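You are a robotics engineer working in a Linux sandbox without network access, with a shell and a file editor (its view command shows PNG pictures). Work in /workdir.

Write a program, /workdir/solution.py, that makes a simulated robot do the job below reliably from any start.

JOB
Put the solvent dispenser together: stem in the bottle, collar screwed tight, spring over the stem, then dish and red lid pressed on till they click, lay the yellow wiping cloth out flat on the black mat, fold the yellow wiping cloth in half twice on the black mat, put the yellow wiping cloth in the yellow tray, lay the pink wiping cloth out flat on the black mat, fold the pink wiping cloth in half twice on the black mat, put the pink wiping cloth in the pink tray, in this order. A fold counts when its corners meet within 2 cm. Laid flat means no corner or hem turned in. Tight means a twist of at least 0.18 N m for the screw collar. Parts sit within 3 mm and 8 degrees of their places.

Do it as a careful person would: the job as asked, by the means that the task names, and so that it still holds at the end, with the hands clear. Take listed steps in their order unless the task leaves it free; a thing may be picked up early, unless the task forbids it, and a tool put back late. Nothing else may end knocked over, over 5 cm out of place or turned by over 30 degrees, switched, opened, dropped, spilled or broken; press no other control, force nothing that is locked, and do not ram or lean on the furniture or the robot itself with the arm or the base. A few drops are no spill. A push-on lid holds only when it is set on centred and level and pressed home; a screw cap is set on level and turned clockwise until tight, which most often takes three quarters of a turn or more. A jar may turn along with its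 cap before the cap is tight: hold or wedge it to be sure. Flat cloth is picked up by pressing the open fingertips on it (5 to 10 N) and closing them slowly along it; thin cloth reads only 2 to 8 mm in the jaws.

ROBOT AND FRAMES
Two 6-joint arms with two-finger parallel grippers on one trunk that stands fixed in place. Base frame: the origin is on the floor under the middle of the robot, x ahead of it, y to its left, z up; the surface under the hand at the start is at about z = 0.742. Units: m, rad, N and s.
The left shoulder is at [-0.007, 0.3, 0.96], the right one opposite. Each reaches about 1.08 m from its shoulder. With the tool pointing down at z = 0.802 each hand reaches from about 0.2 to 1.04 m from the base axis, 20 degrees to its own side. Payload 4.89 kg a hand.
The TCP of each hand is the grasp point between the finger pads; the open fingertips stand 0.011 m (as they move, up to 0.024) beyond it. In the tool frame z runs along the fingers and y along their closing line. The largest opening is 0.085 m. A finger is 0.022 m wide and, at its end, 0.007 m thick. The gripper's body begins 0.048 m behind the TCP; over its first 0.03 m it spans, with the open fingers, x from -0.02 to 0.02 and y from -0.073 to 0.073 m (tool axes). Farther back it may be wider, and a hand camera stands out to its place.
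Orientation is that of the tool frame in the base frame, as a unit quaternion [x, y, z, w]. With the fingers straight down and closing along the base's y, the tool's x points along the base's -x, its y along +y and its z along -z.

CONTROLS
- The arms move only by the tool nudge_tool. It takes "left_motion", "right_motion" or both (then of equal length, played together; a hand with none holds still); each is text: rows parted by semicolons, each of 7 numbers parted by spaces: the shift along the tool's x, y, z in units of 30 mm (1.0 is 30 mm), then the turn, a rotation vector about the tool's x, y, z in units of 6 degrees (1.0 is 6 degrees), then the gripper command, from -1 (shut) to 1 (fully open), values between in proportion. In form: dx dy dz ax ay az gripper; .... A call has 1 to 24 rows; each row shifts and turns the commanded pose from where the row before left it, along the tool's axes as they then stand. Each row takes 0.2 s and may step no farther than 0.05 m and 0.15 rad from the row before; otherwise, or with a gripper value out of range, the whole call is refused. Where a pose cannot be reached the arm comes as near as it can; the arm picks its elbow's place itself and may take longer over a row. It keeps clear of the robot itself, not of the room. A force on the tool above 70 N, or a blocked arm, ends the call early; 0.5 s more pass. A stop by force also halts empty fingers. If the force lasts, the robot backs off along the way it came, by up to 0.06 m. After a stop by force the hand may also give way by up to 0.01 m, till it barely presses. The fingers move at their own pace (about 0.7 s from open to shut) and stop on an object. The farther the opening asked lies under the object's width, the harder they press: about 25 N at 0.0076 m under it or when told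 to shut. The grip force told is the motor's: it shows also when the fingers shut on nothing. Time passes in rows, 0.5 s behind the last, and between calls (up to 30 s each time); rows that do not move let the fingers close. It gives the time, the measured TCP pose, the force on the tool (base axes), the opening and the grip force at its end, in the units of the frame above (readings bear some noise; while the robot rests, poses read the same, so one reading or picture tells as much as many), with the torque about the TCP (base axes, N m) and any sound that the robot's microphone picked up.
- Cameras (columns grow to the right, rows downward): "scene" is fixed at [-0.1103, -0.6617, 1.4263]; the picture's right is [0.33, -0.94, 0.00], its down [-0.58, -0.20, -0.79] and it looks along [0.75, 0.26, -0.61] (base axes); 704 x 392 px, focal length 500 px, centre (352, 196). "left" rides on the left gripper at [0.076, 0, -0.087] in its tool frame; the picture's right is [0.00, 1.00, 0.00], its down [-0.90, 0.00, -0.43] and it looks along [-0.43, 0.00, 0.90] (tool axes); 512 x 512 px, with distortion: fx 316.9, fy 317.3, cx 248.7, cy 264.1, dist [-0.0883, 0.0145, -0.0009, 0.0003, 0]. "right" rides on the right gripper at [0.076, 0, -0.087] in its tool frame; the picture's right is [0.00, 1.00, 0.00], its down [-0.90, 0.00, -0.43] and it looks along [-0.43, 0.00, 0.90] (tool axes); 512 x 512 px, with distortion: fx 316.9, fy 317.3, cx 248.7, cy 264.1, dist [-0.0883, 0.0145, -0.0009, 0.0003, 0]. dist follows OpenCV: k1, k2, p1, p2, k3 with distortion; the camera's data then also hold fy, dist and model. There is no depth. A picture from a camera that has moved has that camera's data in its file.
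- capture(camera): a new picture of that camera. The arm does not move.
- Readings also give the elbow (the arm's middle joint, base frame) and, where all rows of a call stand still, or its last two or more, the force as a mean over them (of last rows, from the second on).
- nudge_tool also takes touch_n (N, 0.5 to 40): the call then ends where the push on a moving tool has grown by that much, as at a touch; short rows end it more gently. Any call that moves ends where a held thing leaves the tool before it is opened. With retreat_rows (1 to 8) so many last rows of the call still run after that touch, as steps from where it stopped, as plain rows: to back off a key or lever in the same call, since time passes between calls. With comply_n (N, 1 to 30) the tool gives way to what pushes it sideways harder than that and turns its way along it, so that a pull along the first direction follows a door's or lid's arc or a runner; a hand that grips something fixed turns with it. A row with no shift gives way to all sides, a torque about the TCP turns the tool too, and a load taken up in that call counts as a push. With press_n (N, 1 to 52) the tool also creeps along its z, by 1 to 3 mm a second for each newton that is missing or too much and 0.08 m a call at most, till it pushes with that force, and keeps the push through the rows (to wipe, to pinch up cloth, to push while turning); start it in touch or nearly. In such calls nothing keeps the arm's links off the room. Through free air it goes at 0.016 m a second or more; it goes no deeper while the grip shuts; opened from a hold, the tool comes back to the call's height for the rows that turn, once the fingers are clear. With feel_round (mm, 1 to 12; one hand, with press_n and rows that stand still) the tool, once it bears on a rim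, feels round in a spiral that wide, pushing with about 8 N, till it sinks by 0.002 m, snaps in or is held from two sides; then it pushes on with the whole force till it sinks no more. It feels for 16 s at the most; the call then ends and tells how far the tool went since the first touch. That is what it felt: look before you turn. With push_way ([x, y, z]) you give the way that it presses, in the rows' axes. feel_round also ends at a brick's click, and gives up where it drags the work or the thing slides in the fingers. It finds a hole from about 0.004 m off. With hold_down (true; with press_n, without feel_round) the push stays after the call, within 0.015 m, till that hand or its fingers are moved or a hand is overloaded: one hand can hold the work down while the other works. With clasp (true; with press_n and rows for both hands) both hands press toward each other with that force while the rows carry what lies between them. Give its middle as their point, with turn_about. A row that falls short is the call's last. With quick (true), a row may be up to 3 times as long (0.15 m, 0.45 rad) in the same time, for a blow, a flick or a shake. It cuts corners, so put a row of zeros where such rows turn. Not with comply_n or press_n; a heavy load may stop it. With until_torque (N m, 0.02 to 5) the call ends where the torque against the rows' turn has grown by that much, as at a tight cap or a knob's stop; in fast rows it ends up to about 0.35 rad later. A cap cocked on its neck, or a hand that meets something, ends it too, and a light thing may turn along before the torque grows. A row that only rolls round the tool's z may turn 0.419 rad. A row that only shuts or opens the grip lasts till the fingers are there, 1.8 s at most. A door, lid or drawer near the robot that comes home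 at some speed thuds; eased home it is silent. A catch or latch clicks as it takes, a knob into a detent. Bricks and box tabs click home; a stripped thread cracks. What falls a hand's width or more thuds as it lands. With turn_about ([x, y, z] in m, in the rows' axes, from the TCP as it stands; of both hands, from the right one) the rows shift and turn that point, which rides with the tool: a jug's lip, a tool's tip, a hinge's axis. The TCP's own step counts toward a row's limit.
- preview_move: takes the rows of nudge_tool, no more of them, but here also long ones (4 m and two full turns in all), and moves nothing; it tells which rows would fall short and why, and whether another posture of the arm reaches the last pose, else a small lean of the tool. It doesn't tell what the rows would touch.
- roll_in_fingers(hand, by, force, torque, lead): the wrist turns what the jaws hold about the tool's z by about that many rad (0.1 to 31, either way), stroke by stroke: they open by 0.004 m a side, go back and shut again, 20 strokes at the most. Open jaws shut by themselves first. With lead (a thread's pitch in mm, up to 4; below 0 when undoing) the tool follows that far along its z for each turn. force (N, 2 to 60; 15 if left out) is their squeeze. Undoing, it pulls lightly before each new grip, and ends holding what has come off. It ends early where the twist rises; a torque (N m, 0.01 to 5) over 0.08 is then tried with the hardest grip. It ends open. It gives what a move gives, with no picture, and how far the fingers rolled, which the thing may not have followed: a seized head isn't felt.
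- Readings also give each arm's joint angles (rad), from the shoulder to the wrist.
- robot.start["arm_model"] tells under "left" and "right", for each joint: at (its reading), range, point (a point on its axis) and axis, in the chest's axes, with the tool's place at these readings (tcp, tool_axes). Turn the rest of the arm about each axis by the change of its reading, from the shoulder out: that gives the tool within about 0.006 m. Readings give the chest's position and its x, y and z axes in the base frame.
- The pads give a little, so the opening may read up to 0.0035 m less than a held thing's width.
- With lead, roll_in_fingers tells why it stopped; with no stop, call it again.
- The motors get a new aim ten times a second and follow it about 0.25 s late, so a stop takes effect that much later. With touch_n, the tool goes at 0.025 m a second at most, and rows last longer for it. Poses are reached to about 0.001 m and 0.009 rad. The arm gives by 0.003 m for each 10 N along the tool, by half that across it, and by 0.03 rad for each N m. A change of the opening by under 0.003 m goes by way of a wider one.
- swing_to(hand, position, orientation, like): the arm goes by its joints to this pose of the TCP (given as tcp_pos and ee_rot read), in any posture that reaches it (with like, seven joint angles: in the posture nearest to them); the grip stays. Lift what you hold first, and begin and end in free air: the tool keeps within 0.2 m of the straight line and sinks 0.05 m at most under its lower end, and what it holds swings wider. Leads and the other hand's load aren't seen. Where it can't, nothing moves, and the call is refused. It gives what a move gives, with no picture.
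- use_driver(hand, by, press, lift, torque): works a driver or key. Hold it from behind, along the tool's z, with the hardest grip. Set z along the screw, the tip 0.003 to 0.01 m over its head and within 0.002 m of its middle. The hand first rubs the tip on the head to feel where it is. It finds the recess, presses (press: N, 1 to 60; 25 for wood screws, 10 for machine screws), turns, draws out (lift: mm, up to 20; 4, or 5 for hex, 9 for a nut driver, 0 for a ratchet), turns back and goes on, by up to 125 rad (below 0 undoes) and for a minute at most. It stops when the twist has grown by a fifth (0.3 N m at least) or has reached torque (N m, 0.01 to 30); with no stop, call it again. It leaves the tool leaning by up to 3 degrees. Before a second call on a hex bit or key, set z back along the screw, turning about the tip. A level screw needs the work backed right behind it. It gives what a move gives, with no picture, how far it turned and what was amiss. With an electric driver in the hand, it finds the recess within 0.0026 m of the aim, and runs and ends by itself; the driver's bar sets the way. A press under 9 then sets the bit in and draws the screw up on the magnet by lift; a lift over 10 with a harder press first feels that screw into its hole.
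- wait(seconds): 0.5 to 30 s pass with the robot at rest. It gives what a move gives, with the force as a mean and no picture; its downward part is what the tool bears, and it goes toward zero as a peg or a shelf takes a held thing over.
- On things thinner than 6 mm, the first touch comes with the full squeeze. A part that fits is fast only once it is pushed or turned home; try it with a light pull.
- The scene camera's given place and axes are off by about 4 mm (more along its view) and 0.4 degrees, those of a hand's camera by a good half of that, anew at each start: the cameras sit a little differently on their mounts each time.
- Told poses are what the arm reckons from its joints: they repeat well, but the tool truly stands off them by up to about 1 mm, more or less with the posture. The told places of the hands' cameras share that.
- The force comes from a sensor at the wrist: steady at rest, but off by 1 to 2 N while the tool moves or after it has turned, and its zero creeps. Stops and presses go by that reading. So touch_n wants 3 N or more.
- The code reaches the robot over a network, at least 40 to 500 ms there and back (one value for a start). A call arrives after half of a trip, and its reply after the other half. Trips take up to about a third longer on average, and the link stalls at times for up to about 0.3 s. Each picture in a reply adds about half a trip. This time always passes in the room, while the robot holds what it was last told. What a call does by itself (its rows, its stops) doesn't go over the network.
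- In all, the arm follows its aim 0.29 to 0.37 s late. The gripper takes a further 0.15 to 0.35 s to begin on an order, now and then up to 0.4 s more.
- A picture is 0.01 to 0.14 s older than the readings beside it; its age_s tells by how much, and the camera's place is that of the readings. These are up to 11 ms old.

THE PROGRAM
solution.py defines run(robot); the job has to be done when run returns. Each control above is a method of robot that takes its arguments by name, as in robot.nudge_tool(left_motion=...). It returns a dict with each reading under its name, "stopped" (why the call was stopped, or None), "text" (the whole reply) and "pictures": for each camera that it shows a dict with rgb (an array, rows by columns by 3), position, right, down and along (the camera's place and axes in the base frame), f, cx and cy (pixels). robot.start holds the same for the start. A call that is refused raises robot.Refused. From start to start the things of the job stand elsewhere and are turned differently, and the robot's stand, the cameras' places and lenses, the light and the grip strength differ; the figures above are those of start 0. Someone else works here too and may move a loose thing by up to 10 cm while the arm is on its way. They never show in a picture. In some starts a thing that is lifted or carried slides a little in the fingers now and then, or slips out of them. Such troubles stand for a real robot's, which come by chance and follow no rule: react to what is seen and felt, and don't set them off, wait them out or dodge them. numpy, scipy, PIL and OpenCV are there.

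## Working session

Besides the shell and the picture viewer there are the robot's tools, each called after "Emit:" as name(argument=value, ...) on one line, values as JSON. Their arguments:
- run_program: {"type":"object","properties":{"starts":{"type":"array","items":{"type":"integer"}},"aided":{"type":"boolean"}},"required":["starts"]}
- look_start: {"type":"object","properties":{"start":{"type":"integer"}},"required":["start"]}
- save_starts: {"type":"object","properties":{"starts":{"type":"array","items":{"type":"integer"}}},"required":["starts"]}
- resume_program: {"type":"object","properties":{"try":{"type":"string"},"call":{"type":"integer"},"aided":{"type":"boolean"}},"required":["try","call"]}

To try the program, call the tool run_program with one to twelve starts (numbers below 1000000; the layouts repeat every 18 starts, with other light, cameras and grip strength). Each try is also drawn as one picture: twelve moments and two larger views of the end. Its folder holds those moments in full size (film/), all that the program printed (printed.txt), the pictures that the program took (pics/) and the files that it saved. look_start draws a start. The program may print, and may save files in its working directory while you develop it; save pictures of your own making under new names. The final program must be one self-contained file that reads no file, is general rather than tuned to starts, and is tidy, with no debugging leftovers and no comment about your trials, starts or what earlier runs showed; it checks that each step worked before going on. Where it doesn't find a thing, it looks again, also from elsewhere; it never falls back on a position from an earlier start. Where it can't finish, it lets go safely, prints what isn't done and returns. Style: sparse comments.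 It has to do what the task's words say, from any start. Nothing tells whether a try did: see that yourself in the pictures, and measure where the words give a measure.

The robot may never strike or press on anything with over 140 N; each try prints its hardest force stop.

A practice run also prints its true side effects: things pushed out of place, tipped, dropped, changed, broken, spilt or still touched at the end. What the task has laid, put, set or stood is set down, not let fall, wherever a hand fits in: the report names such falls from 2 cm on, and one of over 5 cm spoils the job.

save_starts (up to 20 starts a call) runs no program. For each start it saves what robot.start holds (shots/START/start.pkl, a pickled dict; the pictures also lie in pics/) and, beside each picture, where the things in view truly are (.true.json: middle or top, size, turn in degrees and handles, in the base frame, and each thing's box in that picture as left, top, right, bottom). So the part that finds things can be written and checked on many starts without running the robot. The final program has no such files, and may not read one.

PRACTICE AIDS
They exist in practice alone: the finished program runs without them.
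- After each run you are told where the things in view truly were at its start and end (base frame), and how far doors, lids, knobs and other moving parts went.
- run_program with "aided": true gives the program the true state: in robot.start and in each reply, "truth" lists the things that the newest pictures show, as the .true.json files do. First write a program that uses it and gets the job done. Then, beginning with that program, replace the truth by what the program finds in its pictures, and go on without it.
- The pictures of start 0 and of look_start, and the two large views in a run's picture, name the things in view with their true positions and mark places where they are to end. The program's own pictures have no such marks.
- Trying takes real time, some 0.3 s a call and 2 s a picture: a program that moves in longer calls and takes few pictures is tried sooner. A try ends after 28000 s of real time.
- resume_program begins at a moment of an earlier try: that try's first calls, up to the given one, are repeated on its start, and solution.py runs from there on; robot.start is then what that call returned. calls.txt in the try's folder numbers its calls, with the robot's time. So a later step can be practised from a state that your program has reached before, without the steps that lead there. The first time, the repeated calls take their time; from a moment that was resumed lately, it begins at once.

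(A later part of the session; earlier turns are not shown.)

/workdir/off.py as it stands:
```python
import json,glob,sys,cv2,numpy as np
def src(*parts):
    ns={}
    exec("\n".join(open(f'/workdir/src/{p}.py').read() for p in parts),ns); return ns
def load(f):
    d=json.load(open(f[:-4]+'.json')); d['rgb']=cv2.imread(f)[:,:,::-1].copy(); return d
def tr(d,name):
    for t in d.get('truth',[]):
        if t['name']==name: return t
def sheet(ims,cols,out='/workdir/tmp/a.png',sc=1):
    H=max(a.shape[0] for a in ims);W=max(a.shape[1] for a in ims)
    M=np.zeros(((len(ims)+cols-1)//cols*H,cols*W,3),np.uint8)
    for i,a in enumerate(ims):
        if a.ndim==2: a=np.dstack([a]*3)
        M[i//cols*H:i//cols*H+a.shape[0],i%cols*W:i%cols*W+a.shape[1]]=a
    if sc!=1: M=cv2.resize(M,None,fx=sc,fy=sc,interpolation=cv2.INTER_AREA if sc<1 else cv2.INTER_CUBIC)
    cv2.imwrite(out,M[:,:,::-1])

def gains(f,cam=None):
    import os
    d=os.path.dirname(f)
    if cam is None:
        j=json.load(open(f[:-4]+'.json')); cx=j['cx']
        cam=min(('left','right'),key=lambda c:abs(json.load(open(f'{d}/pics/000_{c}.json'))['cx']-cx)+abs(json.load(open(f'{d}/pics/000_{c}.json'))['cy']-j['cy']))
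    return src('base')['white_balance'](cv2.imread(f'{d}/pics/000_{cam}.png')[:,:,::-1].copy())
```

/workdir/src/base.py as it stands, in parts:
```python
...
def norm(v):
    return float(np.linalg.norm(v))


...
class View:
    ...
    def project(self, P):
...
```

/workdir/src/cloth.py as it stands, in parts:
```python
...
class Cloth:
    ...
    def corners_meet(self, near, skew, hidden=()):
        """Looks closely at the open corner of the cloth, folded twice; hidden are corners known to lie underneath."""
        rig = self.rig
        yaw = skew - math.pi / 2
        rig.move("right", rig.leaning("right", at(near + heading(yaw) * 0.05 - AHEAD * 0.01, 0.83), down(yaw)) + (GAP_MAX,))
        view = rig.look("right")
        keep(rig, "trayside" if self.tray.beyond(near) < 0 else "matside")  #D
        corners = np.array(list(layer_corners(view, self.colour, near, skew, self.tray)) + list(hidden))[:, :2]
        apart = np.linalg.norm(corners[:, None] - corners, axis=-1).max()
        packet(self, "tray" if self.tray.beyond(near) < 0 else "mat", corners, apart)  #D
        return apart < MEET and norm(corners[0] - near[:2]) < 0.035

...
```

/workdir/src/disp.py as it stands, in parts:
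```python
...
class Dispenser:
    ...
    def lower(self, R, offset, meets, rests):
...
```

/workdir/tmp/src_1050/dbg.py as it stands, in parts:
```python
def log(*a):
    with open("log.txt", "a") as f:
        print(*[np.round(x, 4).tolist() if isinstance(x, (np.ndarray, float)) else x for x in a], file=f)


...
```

```bash
cd /workdir; ls -l --time-style=full-iso runs/034*/log.txt | awk '{print $7,$9}' | cut -c1-8,19-; cat runs/034_start1026/log.txt | cut -c1-230 | tail -42; grep -n -i "limit" runs/034_start1025/trace.txt | cut -c1-300
```

```text
16:44:35 runs/034_start1023/log.txt
16:47:05 runs/034_start1024/log.txt
16:43:16 runs/034_start1025/log.txt
15:46:48 runs/034_start1026/log.txt
16:43:41 runs/034_start1027/log.txt
16:53:00 runs/034_start1028/log.txt
16:52:20 runs/034_start1029/log.txt
16:47:20 runs/034_start1030/log.txt
16:46:29 runs/034_start1031/log.txt
16:49:48 runs/034_start1032/log.txt
16:53:34 runs/034_start1033/log.txt
16:47:44 runs/034_start1034/log.txt
mat [0.5973, -0.4355, 0.742]
wall 0.446
calib [0.8393, -0.4356, -0.0011, 0.0011, 0.0021] [0.0001, -0.0001, -0.0002, -0.0, 0.0, 0.0001, 0.0, 0.0]
picked stem 33.8 [0.9707, -0.5652, 0.7749] yaw 1.42 F [0.0, -0.3, 0.5] Tz 0.01 gap 0.0115  
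picked stem 49.8 [0.5712, -0.438, 0.7756] yaw 0.02 F [0.4, 0.2, 0.3] Tz 0.04 gap 0.0121  
inhand stem [0.0419, 0.0, 0.0411] 82
aim [] [0.8389, -0.4357, 0.832] 0.693
inhand stem [0.0419, -0.0001, 0.0425] 1
stem in 61.7 [0.8249, -0.4354, 0.8638] yaw -0.00 F [0.1, 0.1, 1.3] Tz 0.01 gap 0.0115 STOP the force on the tool chang 
seat [0.8244, -0.4357, 0.8604]
picked collar 73.5 [0.8235, -0.504, 0.7652] yaw 1.05 F [0.1, -0.2, -0.1] Tz -0.03 gap 0.038  
inhand collar [-0.0019, 0.0006, 0.0162] 0
aim ['stem'] [0.84, -0.4359, 0.832] 0.7394
inhand collar [-0.0013, 0.0003, 0.0162] 0
sink 0.0229 80.5 [0.84, -0.4362, 0.8736] yaw 0.00 F [-0.2, 0.4, 1.0] Tz 0.01 gap 0.038 STOP the force on the tool chang 
feel 0.0225 81.8 [0.8401, -0.4362, 0.8732] yaw 0.00 F [-2.0, 0.5, 8.7] Tz 0.01 gap 0.038  
sink 0.0223 84.0 [0.8402, -0.4361, 0.873] yaw 0.00 F [-0.4, 0.3, 1.1] Tz 0.0 gap 0.038 STOP the force on the tool chang 
feel 0.0221 85.3 [0.8404, -0.436, 0.8728] yaw 0.00 F [-1.5, 0.8, 6.9] Tz 0.01 gap 0.038  
sink 0.0218 87.4 [0.8402, -0.4359, 0.8725] yaw 0.00 F [-0.6, 0.3, 1.5] Tz -0.01 gap 0.038 STOP the force on the tool chang 
feel 0.0002 92.1 [0.8388, -0.4352, 0.8509] yaw -0.00 F [-0.4, 0.3, 2.8] Tz -0.02 gap 0.038 STOP it sank and bears again, or ['the right tool went since the first touch: [-0.0014, 0.0006, -0.0216]']
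aim ['stem'] [0.8434, -0.4357, 0.832] 0.0182
aim ['stem'] [0.8906, -0.4327, 0.832] -0.0005
aim ['stem'] [0.9456, -0.437, 0.832] 0.0333
FAILED a place is out of reach 99.7
445:944.5 l n9 [0.4561, -0.3891, 0.7689] [-1.54, 0.0, -0.0] F [0.2, -0.1, 0.3] Tz -0.03 gap 0.0021 38.7 {'press_n': 7}  the force on the tool passed its limit at 70 ['stops so far: 1, the hardest at 70 N']
446:944.5 r n9 [0.4629, -0.584, 0.7675] [1.6, 0.0, 0.01] F [0.0, -0.2, 0.1] Tz -0.01 gap 0.0021 38.9 {'press_n': 7}  the force on the tool passed its limit at 70 ['stops so far: 1, the hardest at 70 N']
```

```bash
cd /workdir && cat z24.py z21.py z18.py; for s in 1023 1030 1031; do echo == $s; grep -E "^(misfit|nicks|  T lay)" runs/034_start$s/log.txt | cut -c1-150 | grep -B1 -A1 -E "^misfit" | grep -v '^--' | grep -v '^  T'; done
```

```text
from off import *
import re,os
ns=src('base','see','csee','rig','dbg'); ns['log']=lambda *a:None
np.set_printoptions(linewidth=200)
ims=[]
for r in sorted(sum((glob.glob('runs/%s*'%b) for b in sys.argv[1:]),[])):
    fs=sorted(glob.glob(r+'/s*_lay.png'),key=lambda f:int(re.search(r'/s(\d+)_',f).group(1)))
    if not fs: continue
    g=gains(fs[0],'right')
    for f in fs:
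        d=json.load(open(f[:-4]+'.json')); ts=[t for t in d['truth'] if 'wiping' in t['name'] and t['lies_open']>.965]
        if not ts: continue
        t=ts[0]; C=np.array(t['own_corners']); v=ns['View'](load(f),g)
        tray=ns['Tray'](np.array([[5,5,0],[5,6,0],[6,6,0],[6,5,0.]]))
        o=ns['find_cloth'](v,t['name'].split()[0],C.mean(0),tray)
        row=[]
        for tip,nm in zip(o.tips(),('nl','nr','fr','fl')):
            k=np.argmin(np.linalg.norm(C-tip,axis=1)); n=1000*o.outset(tip); dd=1000*np.linalg.norm((C[k]-tip)[:2]); z=1000*(C[k][2]-.743)
            if n>6.5 or dd>9:
                row.append('%s%s nick %.0f true %.0f z %.0f'%(nm,'RB'[k%2],n,dd,z))
                pl=ns['Plan'](v,tip*.85+C.mean(0)*.15,0.04,0.745,0.0006); im=pl.of(v.rgb).astype(float); im=np.clip((im-20)*1.3,0,255).astype(np.uint8)
                cv2.circle(im,tuple(int(x) for x in pl.pixel(C[k])),2,(0,255,255),-1); cv2.putText(im,'%s %s %.0f/%.0f/%.0f'%(r[-2:],nm,n,dd,z),(2,128),0,.42,(0,255,0),1); ims.append(im)
        print(r[-4:],t['name'][:4],os.path.basename(f)[:4],t['lies_open'],'misfit %.0f'%(1000*o.misfit(.278,.278)),row)
sheet(ims,11)
from off import *
import re,os
ns=src('base','see','csee','rig','dbg')
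ims=[]
for r in sorted(sum((glob.glob('runs/%s*'%b) for b in sys.argv[1:]),[])):
    fs=sorted(glob.glob(r+'/s*_*.png'),key=lambda f:int(re.search(r'/s(\d+)_',f).group(1)))
    flat=None; g=gains(fs[0],'right') if fs else 1
    for f in fs:
        tag=f.split('_')[-1][:-4]
        if tag not in('lay','fold1','mid','fold2','mattop','end','traytop'): continue
        d=json.load(open(f[:-4]+'.json')); ts=[t for t in d['truth'] if 'wiping' in t['name']]
        if tag=='lay':
            ts=[t for t in ts if t['lies_open']>.9]
            if ts:
                name=ts[0]['name']; C=np.array(ts[0]['own_corners'])
                order=[int(np.argmax(C@np.array(k))) for k in ((-1,1,0),(1,1,0),(1,-1,0),(-1,-1,0))]
            continue
        t=[t for t in ts if t['name']==name]
        if not t: continue
        C=np.array(t[0]['own_corners'])[order]*1000
        if tag=='fold1': print(r[-4:],name[:4],'blue:',['L1','L2','L3','L4'][order.index(1)],['L1','L2','L3','L4'][order.index(3)]); print('   fold1 L2-L1',np.round(C[1]-C[0]),'L4-L3',np.round(C[3]-C[2]))
        elif tag=='mid': print('   mid   L4-L3',np.round(C[3]-C[2]))
        else:
            D=C[:,None]-C
            if tag!='traytop': print('  ',tag.ljust(6),np.round(C[1:]-C[0]).astype(int).tolist(),'spread %.0f'%np.linalg.norm(D[...,:2],axis=-1).max())
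            if tag in('fold2','end'):
                v=ns['View'](load(f),g); pl=ns['Plan'](v,C[0]/1000+np.array([-.06,-.06,0]),0.095,0.75,0.0007); im=pl.of(v.rgb).astype(float); im=np.clip((im-30)*1.4,0,255).astype(np.uint8)
                for c,col in zip(C/1000,((255,255,255),(0,255,0),(0,0,255),(255,0,0))): cv2.circle(im,tuple(int(x) for x in pl.pixel(v.on_level(v.project(c),.75))),2,col,-1)
                cv2.putText(im,'%s %s %.0f'%(r[-4:],tag,np.linalg.norm(D[...,:2],axis=-1).max()),(2,265),0,.5,(0,255,255),1); ims.append(im)
sheet(ims,6)
import glob,re,os,sys
from off import *
ims=[]
for r in sorted(sum((glob.glob('runs/%s*'%b) for b in sys.argv[1:]),[])):
    if '1013' in r: continue
    fs=sorted(glob.glob(r+'/v*_lay.png'),key=lambda f:int(re.search(r'/v(\d+)',f).group(1)))
    L=open(r+'/log.txt').read().split('\n'); idx=[i for i,l in enumerate(L) if l.startswith('  T lay')]
    for f,i in zip(fs,idx):
        op=float(re.search(r'\]\] ([\d.]+)',L[i]).group(1))
        if L[i-1].startswith('stretch') and L[i-2].startswith('took right 0.07'):
            nxt=[k for k in idx if k>i]; o2=re.search(r'\]\] ([\d.]+)',L[nxt[0]]).group(1) if nxt else ''
            rel=nxt and not any(l.startswith('scan') for l in L[i:nxt[0]])
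            a=cv2.imread(f)[:,:,::-1][90:-130,40:-120]; a=cv2.resize(a,(220,190),interpolation=cv2.INTER_AREA); cv2.putText(a,'%s %.2f %s'%(r[-2:],op,'->'+o2 if rel else 'X'),(2,185),0,.5,(0,255,255),1); ims.append(a)
sheet(ims,7)
== 1023
nicks [3, 0, 4, 4]
misfit short [-1.0, 73.0, 5.0, 8.0] long [0.0, -3.0] dent 1 area 0.9239 True
nicks [1, 3, 5, 5]
misfit short [60.0, 0.0, 3.0, 5.0] long [2.0, 1.0] dent 2 area 0.9516 True
nicks [2, 10, 6, 5]
misfit short [20.0, 7.0, 2.0, 5.0] long [3.0, 2.0] dent 2 area 0.9834 True
nicks [10, 19, 6, 4]
misfit short [15.0, 26.0, 2.0, 22.0] long [3.0, -9.0] dent 13 area 0.9068 True
nicks [3, 12, 5, 5]
misfit short [20.0, 5.0, 2.0, 5.0] long [4.0, 2.0] dent 1 area 0.9864 True
nicks [14, 21, 5, 4]
misfit short [14.0, 28.0, 1.0, 6.0] long [2.0, -2.0] dent 20 area 0.9253 True
nicks [5, 13, 5, 5]
misfit short [22.0, 4.0, 1.0, 5.0] long [3.0, 3.0] dent 1 area 0.9841 True
== 1030
nicks [19, 1, 8, 7]
misfit short [4.0, 3.0, 13.0, 22.0] long [3.0, 5.0] dent 3 area 0.9842 True
nicks [19, 1, 9, 6]
misfit short [0.0, 4.0, 10.0, 25.0] long [4.0, 4.0] dent 0 area 0.9909 True
nicks [16, 2, 9, 7]
misfit short [3.0, 4.0, 13.0, 26.0] long [6.0, 3.0] dent 3 area 0.9801 True
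nicks [15, 2, 9, 7]
misfit short [3.0, 4.0, 14.0, 25.0] long [4.0, 3.0] dent 3 area 0.9811 True
nicks [8, 3, 20, 4]
misfit short [4.0, 4.0, 25.0, 17.0] long [3.0, 3.0] dent 2 area 0.9901 True
nicks [10, 3, 21, 4]
misfit short [3.0, 4.0, 27.0, 14.0] long [3.0, 3.0] dent 0 area 0.9933 True
nicks [15, 14, 19, 5]
misfit short [15.0, 21.0, 23.0, 31.0] long [4.0, -15.0] dent 15 area 0.9031 True
nicks [7, 3, 21, 4]
misfit short [4.0, 3.0, 25.0, 14.0] long [2.0, 2.0] dent 1 area 0.9914 True
== 1031
nicks [3, 4, 10, 8]
misfit short [12.0, 15.0, 25.0, 15.0] long [-3.0, 5.0] dent 8 area 0.9237 True
nicks [1, 4, 13, 5]
misfit short [24.0, 6.0, 17.0, 25.0] long [1.0, -1.0] dent 16 area 0.9156 True
nicks [6, 2, 12, 7]
misfit short [6.0, 1.0, 17.0, 11.0] long [1.0, 3.0] dent 2 area 0.9831 True
nicks [5, 6, 13, 5]
misfit short [9.0, 5.0, 16.0, 19.0] long [3.0, -1.0] dent 4 area 0.9644 True
nicks [4, 4, 12, 7]
misfit short [4.0, 3.0, 17.0, 9.0] long [3.0, 2.0] dent 1 area 0.9886 True
nicks [11, 13, 13, 6]
misfit short [14.0, 2.0, 17.0, 6.0] long [2.0, 2.0] dent 24 area 0.9468 True
nicks [4, 2, 13, 6]
misfit short [4.0, 1.0, 17.0, 8.0] long [3.0, 4.0] dent 1 area 0.9941 True
nicks [6, 3, 5, 4]
misfit short [12.0, 5.0, 9.0, 11.0] long [-0.0, 5.0] dent 0 area 0.9752 True
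```

```bash
cd /workdir && cat off.py | head -40; python3 z24.py 034
```

```text
import json,glob,sys,cv2,numpy as np
def src(*parts):
    ns={}
    exec("\n".join(open(f'/workdir/src/{p}.py').read() for p in parts),ns); return ns
def load(f):
    d=json.load(open(f[:-4]+'.json')); d['rgb']=cv2.imread(f)[:,:,::-1].copy(); return d
def tr(d,name):
    for t in d.get('truth',[]):
        if t['name']==name: return t
def sheet(ims,cols,out='/workdir/tmp/a.png',sc=1):
    H=max(a.shape[0] for a in ims);W=max(a.shape[1] for a in ims)
    M=np.zeros(((len(ims)+cols-1)//cols*H,cols*W,3),np.uint8)
    for i,a in enumerate(ims):
        if a.ndim==2: a=np.dstack([a]*3)
        M[i//cols*H:i//cols*H+a.shape[0],i%cols*W:i%cols*W+a.shape[1]]=a
    if sc!=1: M=cv2.resize(M,None,fx=sc,fy=sc,interpolation=cv2.INTER_AREA if sc<1 else cv2.INTER_CUBIC)
    cv2.imwrite(out,M[:,:,::-1])

def gains(f,cam=None):
    import os
    d=os.path.dirname(f)
    if cam is None:
        j=json.load(open(f[:-4]+'.json')); cx=j['cx']
        cam=min(('left','right'),key=lambda c:abs(json.load(open(f'{d}/pics/000_{c}.json'))['cx']-cx)+abs(json.load(open(f'{d}/pics/000_{c}.json'))['cy']-j['cy']))
    return src('base')['white_balance'](cv2.imread(f'{d}/pics/000_{cam}.png')[:,:,::-1].copy())
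1023 yell s41_ 0.99 misfit 20 ['nrB nick 10 true 15 z 14']
1023 yell s45_ 0.98 misfit 20 ['nrB nick 12 true 20 z 20']
1023 yell s49_ 0.98 misfit 21 ['nrB nick 13 true 22 z 21']
1024 yell s33_ 0.97 misfit 11 ['flR nick 7 true 6 z 0']
1024 yell s70_ 0.99 misfit 9 ['flR nick 7 true 6 z 0']
1025 yell s31_ 0.97 misfit 11 []
1025 pink s65_ 0.98 misfit 11 ['flB nick 11 true 13 z 0']
1027 yell s29_ 1.0 misfit 12 ['nlB nick 8 true 10 z 3', 'flR nick 7 true 3 z 0']
1027 pink s49_ 0.99 misfit 15 ['nlR nick 4 true 14 z 0', 'nrB nick 5 true 10 z 0']
1027 pink s51_ 1.0 misfit 5 ['nrB nick 6 true 9 z 0']
1027 pink s80_ 0.99 misfit 5 ['nrB nick 4 true 10 z 2']
1028 yell s29_ 0.98 misfit 12 ['nlB nick 9 true 11 z 10']
1029 pink s76_ 0.99 misfit 6 ['nlB nick 5 true 11 z 7', 'frB nick 9 true 8 z 0', 'flR nick 7 true 6 z 2']
1030 yell s49_ 0.97 misfit 22 ['nlB nick 19 true 32 z 0', 'frB nick 9 true 16 z 11', 'flR nick 7 true 8 z 4']
1030 yell s53_ 0.99 misfit 26 ['nlB nick 19 true 31 z 0', 'frB nick 9 true 16 z 13']
1030 yell s57_ 0.98 misfit 26 ['nlB nick 15 true 29 z 0', 'frB nick 8 true 16 z 13']
1030 yell s61_ 0.97 misfit 25 ['nlB nick 15 true 29 z 0', 'frB nick 9 true 16 z 13', 'flR nick 7 true 6 z 1']
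1030 yell s71_ 0.98 misfit 26 ['nlB nick 8 true 15 z 0', 'frB nick 19 true 39 z 7']
1030 yell s75_ 1.0 misfit 27 ['nlB nick 11 true 12 z 0', 'frB nick 21 true 39 z 7']
1030 yell s79_ 0.99 misfit 25 ['nlB nick 7 true 7 z 0', 'frB nick 21 true 38 z 7']
1031 yell s35_ 0.99 misfit 18 ['frB nick 12 true 23 z 12', 'flR nick 7 true 5 z 0']
1031 yell s39_ 0.98 misfit 17 ['frB nick 13 true 23 z 12', 'flR nick 7 true 5 z 0']
1031 yell s43_ 0.98 misfit 16 ['frB nick 13 true 24 z 12']
1031 yell s53_ 0.97 misfit 12 []
1032 yell s25_ 0.98 misfit 8 []
1033 yell s25_ 0.99 misfit 10 []
1034 yell s25_ 0.97 misfit 9 []
1034 pink s47_ 0.99 misfit 10 ['nrB nick 8 true 11 z 10']
1034 pink s63_ 0.98 misfit 9 []
```

View /workdir/tmp/a.png

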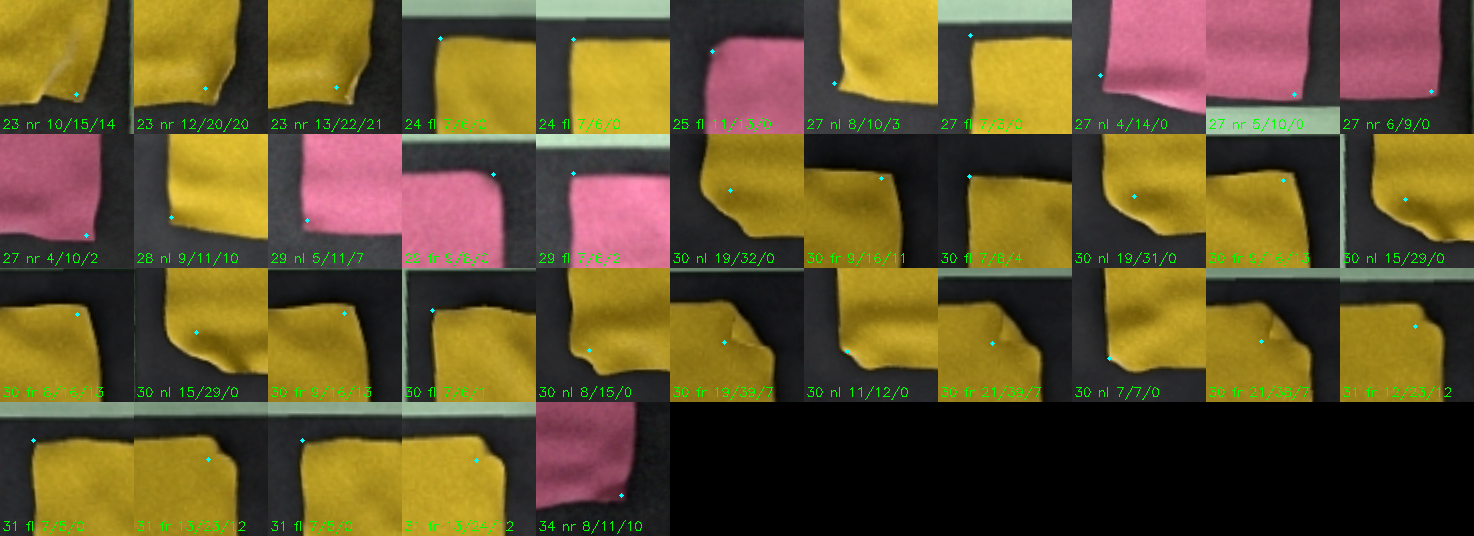

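```bash
cd /workdir && sed -i 's#sheet(ims,7)#sheet(ims,7,"/workdir/tmp/b.png")#' z18.py && python3 z18.py 034
```

```text
(no output)
```

View /workdir/tmp/b.png

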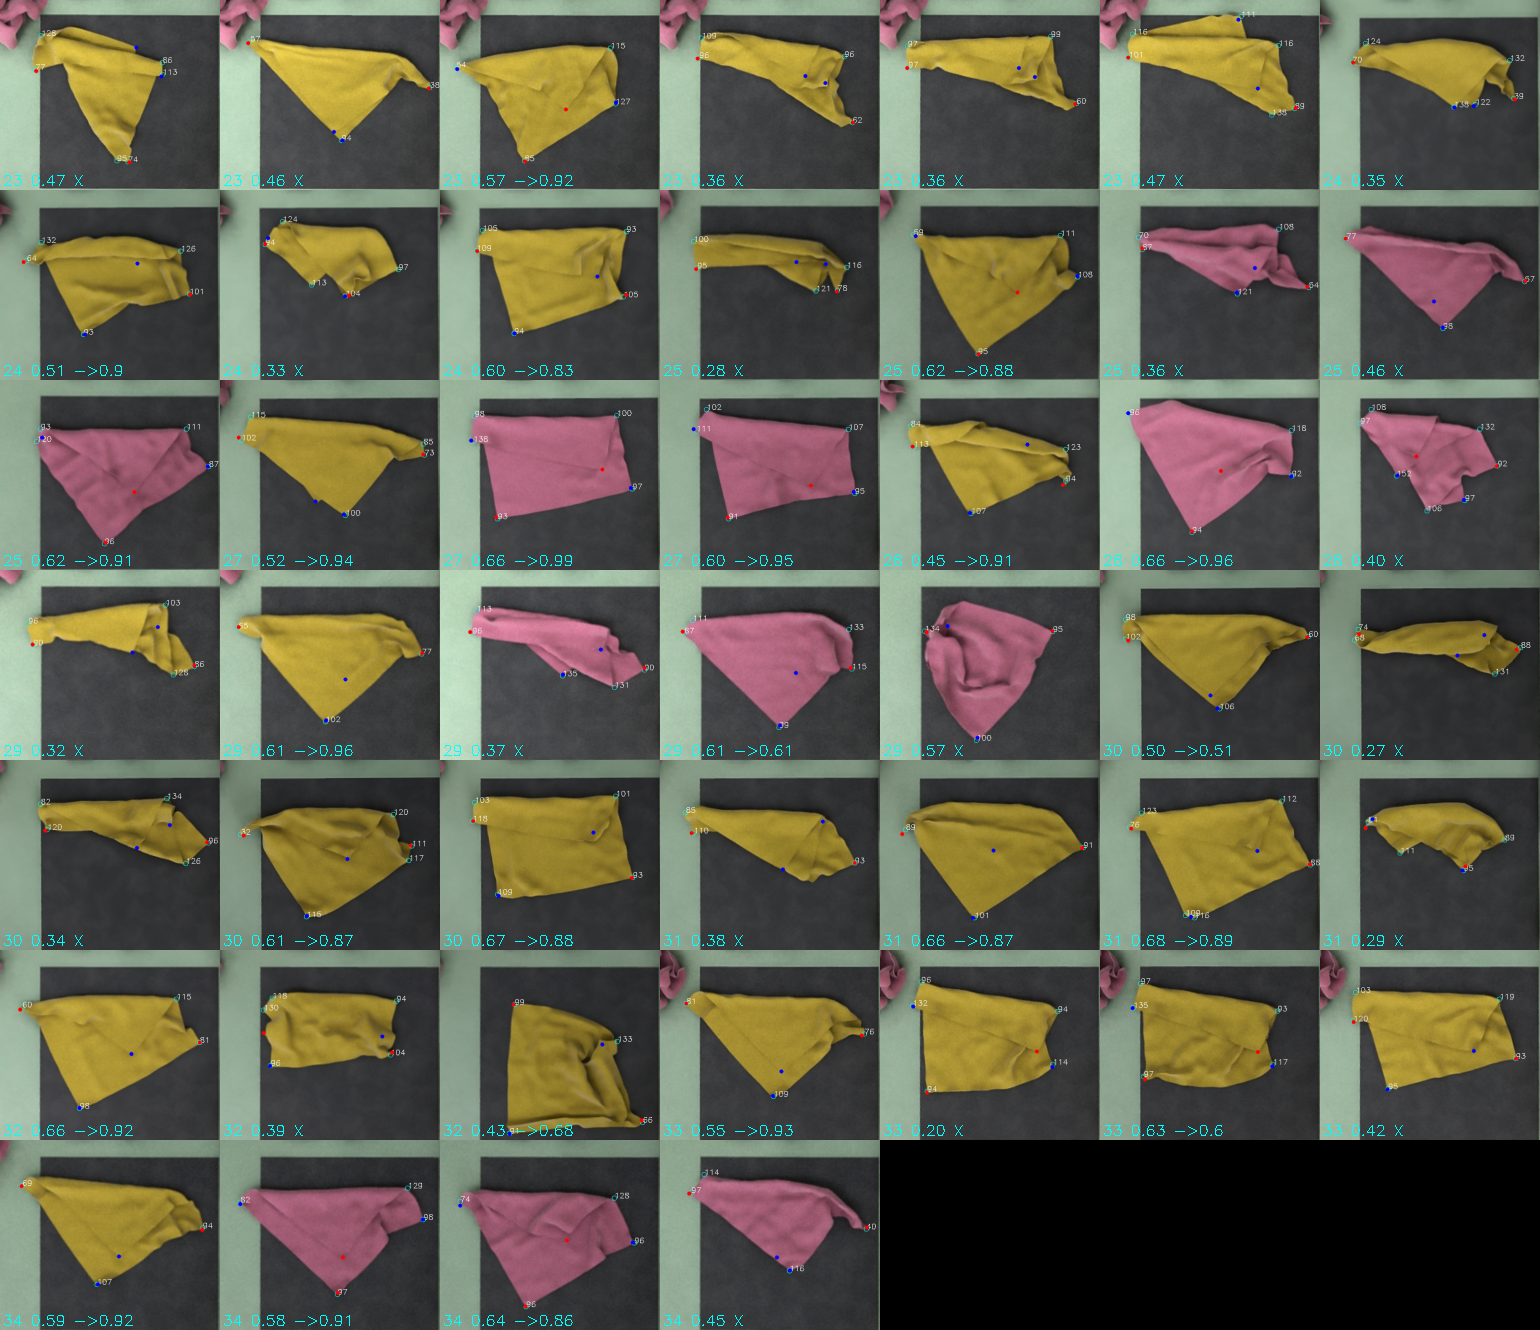

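```bash
cd /workdir && sed -n 1,400p runs/034_start1027/log.txt | grep -n -A22 "T heap" | head -60 | cut -c1-200; cat > z28.py <<'E'
import glob,re,sys,numpy as np
rows=[]
for r in sorted(sum((glob.glob('runs/%s*'%b) for b in sys.argv[1:]),[])):
    L=open(r+'/log.txt').read().split('\n'); cur=None
    for i,l in enumerate(L):
        w=l.split() or ['']
        if l.startswith('  T heap'): cur=[]; 
        elif cur is None: continue
        elif w[0]=='scan': ln=float(w[3])
        elif l.startswith('  H pre'):
            C=np.array(eval(l[8:])); k=int(np.argmin(C[:,2])); top=int(np.argmax(C[:,2])); s=np.sort(C[:,2])
            last='%s%s len%.0f side%.0f,%.0f d%.0f'%('RB'[top%2].lower(),'RB'[k%2],1000*ln,1000*(s[1]-s[0]),1000*(s[2]-s[0]),1000*np.linalg.norm((C[(k+1)%4]-C[(k+3)%4])[:2]))
        elif w[0]=='took' and float(w[3])>=.0008: cur.append(last+' g%.1f'%(1000*float(w[3])))
        elif l.startswith('  T lay') and cur:
            op=float(re.search(r'\]\] ([\d.]+)',l).group(1))
            nx=[x for x in L[i+1:] if x.startswith('  T ')]
            res=float(re.search(r'\]\] ([\d.]+)',nx[0]).group(1)) if nx and nx[0].startswith('  T lay') else (0 if nx else -1)
            rows.append((cur[-1][1],r[-4:],op,res,cur)); cur=None
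for x in sorted(rows,key=lambda x:(x[0],x[3]>.78)): print(x[0],x[1],x[2],'OK' if x[3]>.78 else '??' if x[3]<0 else 'xx',' | '.join(x[4][-2:]))
E
python3 z28.py 032 034
```

```text
63:  T heap [[0.391, 0.037, 0.741], [0.408, -0.067, 0.741], [0.425, -0.113, 0.749], [0.597, -0.003, 0.741]] 0.33 0.793 
64-closed 0.05 [0.0036] 265.8
65-pinched [0.0036]
66-scan left len 0.2758 279.9
67-  H pre [[0.505, -0.02, 1.172], [0.57, -0.03, 1.007], [0.509, -0.067, 0.897], [0.561, -0.027, 1.017]]
68-took left 0.014 0.0021 288.6
69-scan right len 0.2682 308.3
70-  H pre [[0.561, -0.081, 0.905], [0.487, -0.014, 1.046], [0.516, -0.07, 1.189], [0.508, -0.007, 0.987]]
71-took right 0.07 0.0021 314.0
72-stretch 0.2176 0.2564 True [0.0021, 0.0021]
73-  T lay [[0.608, -0.486, 0.743], [0.514, -0.27, 0.745], [0.642, -0.116, 0.741], [0.488, -0.327, 0.743]] 0.52 0.764 
74-hems [4.9] spread 0.5134 332.1
75-closed 0.032 [0.0044, 0.0021] 342.5
76-pinched [0.0023, 0.0021]
77-stretch 0.1842 0.2075 True [0.0023, 0.0021]
78-  T lay [[0.427, -0.493, 0.743], [0.69, -0.435, 0.743], [0.63, -0.167, 0.743], [0.396, -0.231, 0.743]] 0.94 0.756 
79-nicks [6, 10, 3, 6]
80-misfit short [5.0, 11.0, 5.0, 42.0] long [7.0, -6.0] dent 0 area 0.9336 True
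81-hems [1.8, 3.2, 14.4] spread 0.9336 360.3
82-unroll [np.float64(0.075), np.float64(0.021775243091583296)]
83-  T lay [[0.442, -0.451, 0.743], [0.711, -0.441, 0.743], [0.708, -0.17, 0.743], [0.449, -0.187, 0.747]] 0.95 0.754 
84-nicks [7, 7, 3, 9]
85-misfit short [17.0, 11.0, 9.0, 17.0] long [0.0, 3.0] dent 2 area 0.948 True
--
117:  T heap [[0.722, -0.013, 0.741], [0.788, -0.104, 0.754], [0.719, -0.009, 0.775], [0.736, 0.104, 0.741]] 0.28 0.804 
118-closed 0.05 [0.0084] 510.5
119-pinched [0.0044]
120-scan left len 0.1941 527.5
121-  H pre [[0.539, -0.083, 1.006], [0.545, -0.006, 1.118], [0.548, -0.058, 0.968], [0.474, -0.079, 0.913]]
122-took left 0.014 0.0021 535.0
123-scan right len 0.2845 552.6
124-  H pre [[0.545, -0.028, 0.973], [0.584, -0.059, 0.9], [0.51, -0.033, 1.034], [0.52, -0.045, 1.202]]
125-took right 0.07 0.0023 562.7
126-stretch 0.2532 0.2834 True [0.0021, 0.0023]
127-  T lay [[0.578, -0.404, 0.752], [0.541, -0.461, 0.744], [0.482, -0.191, 0.744], [0.636, -0.141, 0.747]] 0.66 0.762 
128-hems [0.9, 11.6, 11.6] spread 0.6745 579.2
129-closed 0.032 [0.0036, 0.0027] 588.7
130-pinched [0.0017, 0.0027]
131-stretch 0.2168 0.238 True [0.0017, 0.0027]
132-  T lay [[0.654, -0.493, 0.746], [0.381, -0.477, 0.743], [0.415, -0.205, 0.743], [0.672, -0.221, 0.743]] 0.99 0.756 
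133-nicks [4, 5, 3, 3]
134-misfit short [2.0, 4.0, 4.0, 14.0] long [5.0, 3.0] dent 1 area 1.0012 True
135-hems [1.4, 14.5] spread 1.0012 605.9
136-unroll [np.float64(0.040875789928436324), np.float64(0.05574762563705449)]
137-  T lay [[0.709, -0.493, 0.745], [0.435, -0.493, 0.743], [0.436, -0.216, 0.743], [0.71, -0.22, 0.743]] 1.0 0.751 
138-nicks [3, 6, 2, 4]
139-misfit short [0.0, 3.0, 4.0, 5.0] long [6.0, 4.0] dent 1 area 1.0106 True
--
164:  T heap [[0.561, -0.171, 0.748], [0.563, -0.186, 0.75], [0.565, -0.176, 0.746], [0.57, -0.179, 0.745]] 0.21 0.775 
165-closed 0.05 [0.0036] 742.7
166-pinched [0.0032]
167-scan left len 0.1447 758.5
168-  H pre [[0.536, -0.038, 0.949], [0.561, -0.046, 0.991], [0.52, -0.001, 0.916], [0.517, -0.022, 0.945]]
169-took left 0.014 0.0021 768.0
170-scan right len 0.1872 790.0
171-  H pre [[0.538, -0.045, 1.132], [0.587, -0.002, 0.91], [0.507, -0.025, 1.152], [0.537, -0.041, 1.151]]
172-took right 0.014 0.0023 799.2
173-scan left len 0.2579 819.3
174-  H pre [[0.552, 0.028, 1.008], [0.537, -0.039, 1.132], [0.584, 0.015, 0.977], [0.485, -0.021, 0.903]]
175-took left 0.014 0.0021 825.2
B 1010 0.38 xx bB len221 side16,124 d80 g2.2 | rB len204 side8,162 d56 g2.2
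B 1013 0.51 xx bB len314 side99,108 d42 g2.0 | bB len262 side54,147 d9 g2.4
B 1014 0.59 ?? bB len308 side70,154 d61 g2.0 | bB len276 side56,156 d24 g1.5
B 1016 0.54 xx bB len302 side90,96 d21 g1.5 | bB len300 side77,125 d18 g1.5
B 1017 0.53 xx rR len281 side3,183 d129 g1.7 | bB len300 side109,141 d54 g2.3
B 1017 0.52 xx bB len279 side82,99 d61 g1.7 | bB len300 side55,139 d66 g2.3
B 1017 0.33 ?? rB len193 side15,173 d14 g2.3 | bB len208 side13,117 d32 g2.3
B 1018 0.54 xx bB len267 side92,128 d38 g2.0 | bB len303 side81,135 d84 g2.3
B 1019 0.38 xx rB len132 side49,97 d24 g2.1 | bB len300 side90,138 d71 g3.2
B 1019 0.53 xx bB len264 side26,168 d94 g2.1 | bB len307 side84,151 d64 g2.3
B 1024 0.33 xx rR len216 side3,140 d67 g2.2 | rB len208 side3,174 d17 g1.9
B 1029 0.57 ?? bR len207 side11,130 d62 g2.7 | bB len212 side31,198 d43 g1.5
B 1033 0.63 xx bB len303 side93,109 d35 g2.0 | bB len284 side70,126 d20 g2.0
B 1009 0.54 OK bB len271 side68,184 d104 g1.5 | bB len304 side82,143 d54 g2.8
B 1009 0.62 OK bB len312 side107,109 d16 g1.5 | bB len284 side58,134 d6 g1.9
B 1010 0.54 OK bB len235 side4,161 d37 g2.5 | bB len289 side64,119 d31 g2.5
B 1014 0.58 OK bB len329 side89,98 d60 g1.5 | bB len290 side63,166 d88 g1.5
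B 1016 0.58 OK bB len293 side83,142 d90 g1.9 | bB len259 side63,152 d68 g2.7
B 1018 0.61 OK bB len308 side101,117 d63 g1.6 | bB len295 side77,146 d42 g2.0
B 1019 0.67 OK bB len298 side80,161 d116 g2.1 | bB len266 side65,139 d27 g2.3
B 1020 0.59 OK bB len286 side62,109 d35 g1.5 | bB len273 side52,127 d33 g2.3
B 1023 0.57 OK bB len316 side109,111 d60 g2.0 | bB len264 side70,151 d47 g2.0
B 1025 0.62 OK bB len307 side103,139 d54 g1.7 | bB len310 side84,141 d42 g2.1
B 1025 0.62 OK bB len304 side87,89 d48 g1.7 | bB len317 side73,152 d85 g2.1
B 1027 0.66 OK bB len194 side55,93 d27 g2.1 | bB len284 side73,134 d35 g2.3
B 1027 0.6 OK bB len258 side74,105 d35 g2.1 | bB len303 side86,138 d63 g2.7
B 1028 0.66 OK bB len256 side36,175 d17 g2.0 | bB len305 side100,131 d98 g2.4
B 1034 0.58 OK bB len133 side43,77 d104 g1.6 | bB len332 side84,138 d16 g6.8
B 1034 0.64 OK bB len256 side32,151 d108 g2.0 | bB len301 side84,144 d57 g1.6
R 1009 0.5 xx rR len240 side114,121 d41 g1.5 | rR len307 side106,145 d47 g1.9
R 1011 0.44 xx rR len207 side91,96 d45 g2.0 | rR len262 side88,145 d107 g2.3
R 1013 0.48 xx rR len246 side128,226 d22 g2.0 | rR len267 side94,137 d37 g2.0
R 1013 0.37 xx rR len312 side95,107 d7 g2.0 | rR len301 side97,140 d17 g2.9
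R 1013 0.25 xx bR len227 side102,189 d71 g2.0 | rR len290 side86,141 d72 g2.4
R 1013 0.31 xx bR len203 side102,181 d23 g1.5 | rR len307 side95,136 d20 g2.4
R 1013 0.59 xx rR len309 side84,136 d6 g2.0 | rR len319 side98,146 d70 g2.4
R 1013 0.36 xx rR len322 side120,161 d115 g1.5 | rR len292 side104,165 d90 g3.5
R 1013 0.39 xx rR len297 side105,161 d62 g2.0 | rR len279 side89,140 d53 g8.4
R 1013 0.35 xx bR len223 side144,164 d17 g2.0 | rR len268 side79,135 d66 g4.0
R 1013 0.46 ?? rR len292 side120,155 d10 g1.5 | rR len269 side95,130 d52 g2.0
R 1014 0.41 xx rR len265 side117,121 d94 g1.5 | rR len283 side91,140 d12 g2.7
R 1017 0.38 xx rR len240 side112,121 d54 g2.3 | rR len286 side74,128 d94 g1.7
R 1017 0.62 xx rR len222 side38,167 d37 g1.7 | rR len320 side111,129 d48 g2.3
R 1018 0.33 xx rR len230 side106,119 d32 g2.0 | rR len299 side84,147 d18 g3.1
R 1018 0.63 xx rR len260 side160,177 d45 g2.0 | rR len296 side96,143 d84 g2.3
R 1019 0.4 xx rR len282 side110,117 d41 g2.1 | rR len285 side79,135 d61 g2.8
R 1020 0.38 xx rR len255 side125,125 d67 g1.9 | rR len274 side90,132 d48 g1.5
R 1023 0.47 xx rR len267 side114,132 d19 g1.5 | rR len268 side79,147 d27 g1.5
R 1023 0.46 xx rR len285 side115,128 d64 g2.4 | rR len313 side94,133 d21 g2.4
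R 1023 0.36 xx rR len316 side107,139 d20 g2.0 | rR len291 side88,127 d43 g2.0
R 1023 0.36 xx rR len292 side126,150 d81 g1.5 | rR len286 side91,130 d45 g2.4
R 1023 0.47 ?? rR len294 side127,143 d102 g1.5 | rR len281 side126,145 d91 g2.0
R 1024 0.35 xx rR len239 side109,168 d65 g1.5 | rR len278 side102,140 d44 g3.7
R 1025 0.28 xx rR len272 side105,115 d67 g1.7 | rR len277 side79,146 d16 g2.7
R 1025 0.36 xx rR len218 side52,218 d33 g2.1 | rR len309 side102,147 d70 g2.3
R 1025 0.46 xx bR len205 side20,78 d76 g2.1 | rR len316 side101,142 d45 g2.1
R 1028 0.4 xx rB len199 side4,177 d15 g2.8 | bR len194 side0,132 d73 g2.4
R 1028 0.4 ?? bB len241 side29,212 d38 g4.0 | bR len202 side9,146 d85 g2.0
R 1029 0.32 xx rR len228 side119,128 d43 g1.9 | rR len294 side94,138 d3 g2.3
R 1029 0.37 xx rR len208 side28,119 d49 g1.5 | rR len300 side98,148 d56 g3.4
R 1029 0.61 xx rR len287 side21,195 d93 g1.5 | rR len311 side101,138 d48 g1.9
R 1030 0.5 xx rR len248 side120,123 d72 g1.6 | rR len292 side93,149 d34 g2.0
R 1030 0.27 xx bR len220 side42,211 d12 g2.0 | rR len288 side96,141 d61 g2.4
R 1030 0.34 xx rR len334 side95,134 d77 g2.0 | rR len305 side80,151 d44 g3.6
R 1031 0.38 xx rR len246 side132,144 d81 g1.7 | rR len279 side75,137 d67 g2.0
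R 1031 0.29 ?? rR len254 side19,146 d90 g2.6 | rR len228 side0,203 d41 g2.6
R 1032 0.39 xx rB len75 side7,15 d21 g3.2 | rR len221 side0,123 d40 g2.4
R 1032 0.43 xx bR len221 side23,208 d70 g2.4 | rR len239 side37,147 d96 g2.4
R 1033 0.2 xx bB len105 side5,25 d36 g2.9 | bR len117 side22,34 d38 g3.2
R 1033 0.42 xx rB len258 side4,46 d89 g2.3 | rR len238 side76,114 d74 g8.8
R 1033 0.61 ?? rR len305 side93,98 d40 g1.6 | rR len294 side91,151 d32 g2.3
R 1034 0.45 ?? rR len346 side123,130 d32 g1.6 | rR len303 side94,144 d32 g2.3
R 1009 0.75 OK rR len295 side78,123 d56 g1.5 | rR len300 side83,153 d64 g2.5
R 1010 0.56 OK rR len207 side72,159 d39 g1.4 | rR len282 side85,148 d94 g2.2
R 1010 0.67 OK bR len210 side69,197 d24 g2.2 | rR len307 side97,139 d85 g1.4
R 1011 0.58 OK rR len289 side78,143 d46 g1.7 | rR len266 side84,136 d44 g2.3
R 1011 0.64 OK bR len198 side12,173 d45 g1.7 | rR len313 side115,140 d23 g2.3
R 1014 0.58 OK rR len284 side97,133 d44 g1.5 | rR len270 side83,134 d49 g2.4
R 1016 0.62 OK rR len239 side119,148 d78 g1.5 | rR len280 side106,130 d14 g1.1
R 1016 0.61 OK rR len252 side53,177 d37 g1.9 | rR len311 side122,142 d109 g2.3
R 1018 0.66 OK rR len259 side37,120 d43 g1.6 | rR len303 side103,146 d36 g2.0
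R 1019 0.56 OK rR len318 side104,121 d107 g1.6 | rR len301 side106,135 d43 g2.3
R 1020 0.56 OK bR len257 side34,199 d99 g1.5 | rR len332 side94,136 d99 g1.9
R 1024 0.51 OK bR len201 side4,175 d22 g1.9 | rR len323 side137,145 d82 g1.5
R 1024 0.6 OK rR len321 side83,132 d43 g1.5 | rR len297 side87,148 d102 g1.9
R 1027 0.52 OK rR len276 side110,120 d9 g2.1 | rR len268 side82,141 d22 g2.1
R 1028 0.45 OK rR len204 side80,123 d68 g2.0 | rR len290 side79,144 d82 g2.8
R 1029 0.61 OK rR len274 side88,131 d70 g1.5 | rR len296 side104,140 d57 g2.7
R 1030 0.61 OK rR len289 side86,189 d77 g1.6 | rR len286 side97,147 d41 g1.6
R 1030 0.67 OK rR len315 side108,113 d43 g2.0 | rR len280 side119,142 d11 g2.0
R 1031 0.66 OK rR len318 side109,145 d93 g1.7 | rR len288 side96,144 d98 g2.3
R 1031 0.68 OK rR len310 side101,118 d53 g2.0 | rR len319 side99,123 d39 g2.0
R 1032 0.66 OK rR len266 side113,119 d66 g1.6 | rR len267 side98,138 d81 g1.6
R 1033 0.55 OK rR len262 side126,148 d40 g1.6 | rR len270 side89,132 d76 g2.3
R 1034 0.59 OK rR len246 side119,152 d27 g1.6 | rR len288 side102,139 d79 g2.9
```

```bash
cd /workdir && cat > z29.py <<'E'
from off import *
import re,os
ns=src('base','see','csee','rig','dbg')
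ims=[]
for r in sorted(sum((glob.glob('runs/%s*'%b) for b in sys.argv[1:]),[])):
    fs=sorted(glob.glob(r+'/s*_*.png'),key=lambda f:int(re.search(r'/s(\d+)_',f).group(1)))
    flat=None; g=gains(fs[0],'right') if fs else 1
    for f in fs:
        tag=f.split('_')[-1][:-4]
        if tag not in('lay','fold1','mid','matside','trayside'): continue
        d=json.load(open(f[:-4]+'.json')); ts=[t for t in d['truth'] if 'wiping' in t['name']]
        if tag=='lay':
            ts=[t for t in ts if t['lies_open']>.9]
            if ts:
                name=ts[0]['name']; C=np.array(ts[0]['own_corners']); new=True
                order=[int(np.argmax(C@np.array(k))) for k in ((-1,1,0),(1,1,0),(1,-1,0),(-1,-1,0))]
            continue
        t=[t for t in ts if t['name']==name]
        if not t: continue
        C=np.array(t[0]['own_corners'])[order]*1000
        if tag=='fold1': print(r[-4:],name[:4],'blue:',sorted((['L1','L2','L3','L4'][order.index(1)],['L1','L2','L3','L4'][order.index(3)])),'fold1 L2-L1',np.round(C[1]-C[0]),'L3-L4',np.round(C[2]-C[3]))
        elif tag=='mid': print('   mid   L3-L4',np.round(C[2]-C[3]))
        else:
            D=C[:,None]-C
            print('  ',tag.ljust(8),np.round(C[1:]-C[0]).astype(int).tolist(),'spread %.0f'%np.linalg.norm(D[...,:2],axis=-1).max())
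            v=ns['View'](load(f),g); im=np.clip((v.rgb.astype(float)-20)*1.3,0,255).astype(np.uint8)
            for c,col in zip(C/1000,((255,255,255),(0,255,0),(0,0,255),(255,0,0))): cv2.circle(im,tuple(int(x) for x in v.project(c)),3,col,-1)
            im=cv2.resize(im[20:400,30:480],None,fx=.48,fy=.48,interpolation=cv2.INTER_AREA)
            cv2.putText(im,'%s %s %.0f'%(r[-2:],tag[:4],np.linalg.norm(D[...,:2],axis=-1).max()),(2,14),0,.5,(0,255,255),1); ims.append(im)
sheet(ims,7)
E
python3 z29.py 034
```

```text
1024 yell blue: ['L1', 'L3'] fold1 L2-L1 [1. 8. 3.] L3-L4 [6. 9. 1.]
   mid   L3-L4 [12.  2. -1.]
   matside  [[2, 3, 4], [-2, 2, 22], [-10, -12, 24]] spread 19
   matside  [[2, 3, 3], [-1, 0, 20], [-5, -12, 21]] spread 17
1024 yell blue: ['L1', 'L3'] fold1 L2-L1 [6. 5. 4.] L3-L4 [ 7. 10.  2.]
   mid   L3-L4 [13. 10. -4.]
   matside  [[5, 3, 5], [-3, 2, 22], [-11, -16, 34]] spread 25
   matside  [[3, 3, 3], [-6, -1, 21], [-8, -8, 28]] spread 16
1025 yell blue: ['L2', 'L4'] fold1 L2-L1 [ 5. -5.  0.] L3-L4 [ 7. -4.  4.]
   mid   L3-L4 [26. 10. 13.]
   matside  [[7, -6, 0], [6, 5, 15], [0, -10, 15]] spread 16
   trayside [[5, -4, 0], [1, 1, 12], [-3, -11, 13]] spread 13
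1027 yell blue: ['L1', 'L3'] fold1 L2-L1 [4. 3. 3.] L3-L4 [4. 5. 0.]
   mid   L3-L4 [12. -3. -1.]
   matside  [[4, -1, 4], [3, 6, 15], [-7, 0, 13]] spread 12
   trayside [[2, 0, 4], [0, 3, 12], [2, -10, 9]] spread 13
1027 pink blue: ['L2', 'L4'] fold1 L2-L1 [ 7. -5. -1.] L3-L4 [ 2. -3.  4.]
   mid   L3-L4 [ 9. 13. 28.]
   matside  [[6, -6, 0], [-4, 1, 2], [0, -14, 11]] spread 16
1027 pink blue: ['L2', 'L4'] fold1 L2-L1 [ 4. -2.  2.] L3-L4 [ 0.  1. 13.]
   mid   L3-L4 [14. 16. -9.]
   matside  [[5, -6, 1], [-11, -2, 2], [2, -39, 12]] spread 39
1028 yell blue: ['L1', 'L3'] fold1 L2-L1 [7. 4. 8.] L3-L4 [ 6.  6. -1.]
   mid   L3-L4 [15.  2. -1.]
   matside  [[8, 0, 7], [5, 9, 14], [-5, -1, 16]] spread 14
   trayside [[3, 2, 2], [2, 6, 9], [1, -10, 11]] spread 16
1028 pink blue: ['L2', 'L4'] fold1 L2-L1 [3. 1. 1.] L3-L4 [6. 3. 3.]
   mid   L3-L4 [6. 2. 4.]
   matside  [[4, 1, 2], [2, 4, 12], [-1, -10, 16]] spread 14
   trayside [[2, 1, 2], [-1, 2, 6], [2, -15, 10]] spread 17
1029 yell blue: ['L1', 'L3'] fold1 L2-L1 [-1.  8.  1.] L3-L4 [ 3. 11.  1.]
   mid   L3-L4 [18.  3. -6.]
   matside  [[0, 5, 2], [-1, 1, 13], [-10, 0, 13]] spread 11
   trayside [[0, 0, 9], [-4, -3, 18], [5, -24, 7]] spread 25
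1029 pink blue: ['L1', 'L3'] fold1 L2-L1 [2. 9. 3.] L3-L4 [ 9. 10.  0.]
1031 yell blue: ['L1', 'L3'] fold1 L2-L1 [13. 15.  4.] L3-L4 [ 8. 13.  3.]
   mid   L3-L4 [17.  3.  6.]
   matside  [[14, 15, 4], [5, 13, 9], [-10, 7, 13]] spread 25
   matside  [[12, 16, 6], [3, 15, 11], [5, -8, 12]] spread 25
1032 yell blue: ['L1', 'L3'] fold1 L2-L1 [-1.  4.  5.] L3-L4 [ 5. 10.  0.]
   mid   L3-L4 [18.  2. -1.]
   matside  [[0, 0, 3], [-3, 14, 8], [-11, 8, 13]] spread 14
   matside  [[-1, -1, 4], [-5, 6, 8], [-7, -6, 14]] spread 12
   trayside [[-2, 1, 4], [-5, 7, 7], [-2, -10, 12]] spread 17
1032 yell blue: ['L1', 'L3'] fold1 L2-L1 [-3.  3.  4.] L3-L4 [ 0. 12. 21.]
   mid   L3-L4 [19. 50. 21.]
   matside  [[-3, 0, 2], [-9, 3, 3], [-17, -10, 37]] spread 20
   matside  [[-4, 0, 2], [-9, 2, 3], [-7, -14, 25]] spread 16
1033 yell blue: ['L1', 'L3'] fold1 L2-L1 [3. 5. 8.] L3-L4 [1. 6. 5.]
   mid   L3-L4 [6. 1. 3.]
   matside  [[2, 1, 4], [-2, 12, 4], [-5, 2, 18]] spread 12
   trayside [[0, 0, 3], [-2, 2, 4], [5, -17, 11]] spread 20
1034 yell blue: ['L1', 'L3'] fold1 L2-L1 [5. 5. 1.] L3-L4 [5. 9. 9.]
   mid   L3-L4 [6. 3. 7.]
   matside  [[4, 1, 2], [0, 4, 2], [-3, -6, 7]] spread 10
   trayside [[3, -1, 3], [-11, -1, 4], [-7, -14, 8]] spread 16
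1034 pink blue: ['L2', 'L4'] fold1 L2-L1 [-28.  11.  13.] L3-L4 [12.  9.  7.]
1034 pink blue: ['L2', 'L4'] fold1 L2-L1 [-1.  1. 12.] L3-L4 [20. -2.  2.]
   mid   L3-L4 [ 22. -10.  27.]
   matside  [[0, -2, 6], [-7, 23, 0], [-27, -2, 23]] spread 32
```

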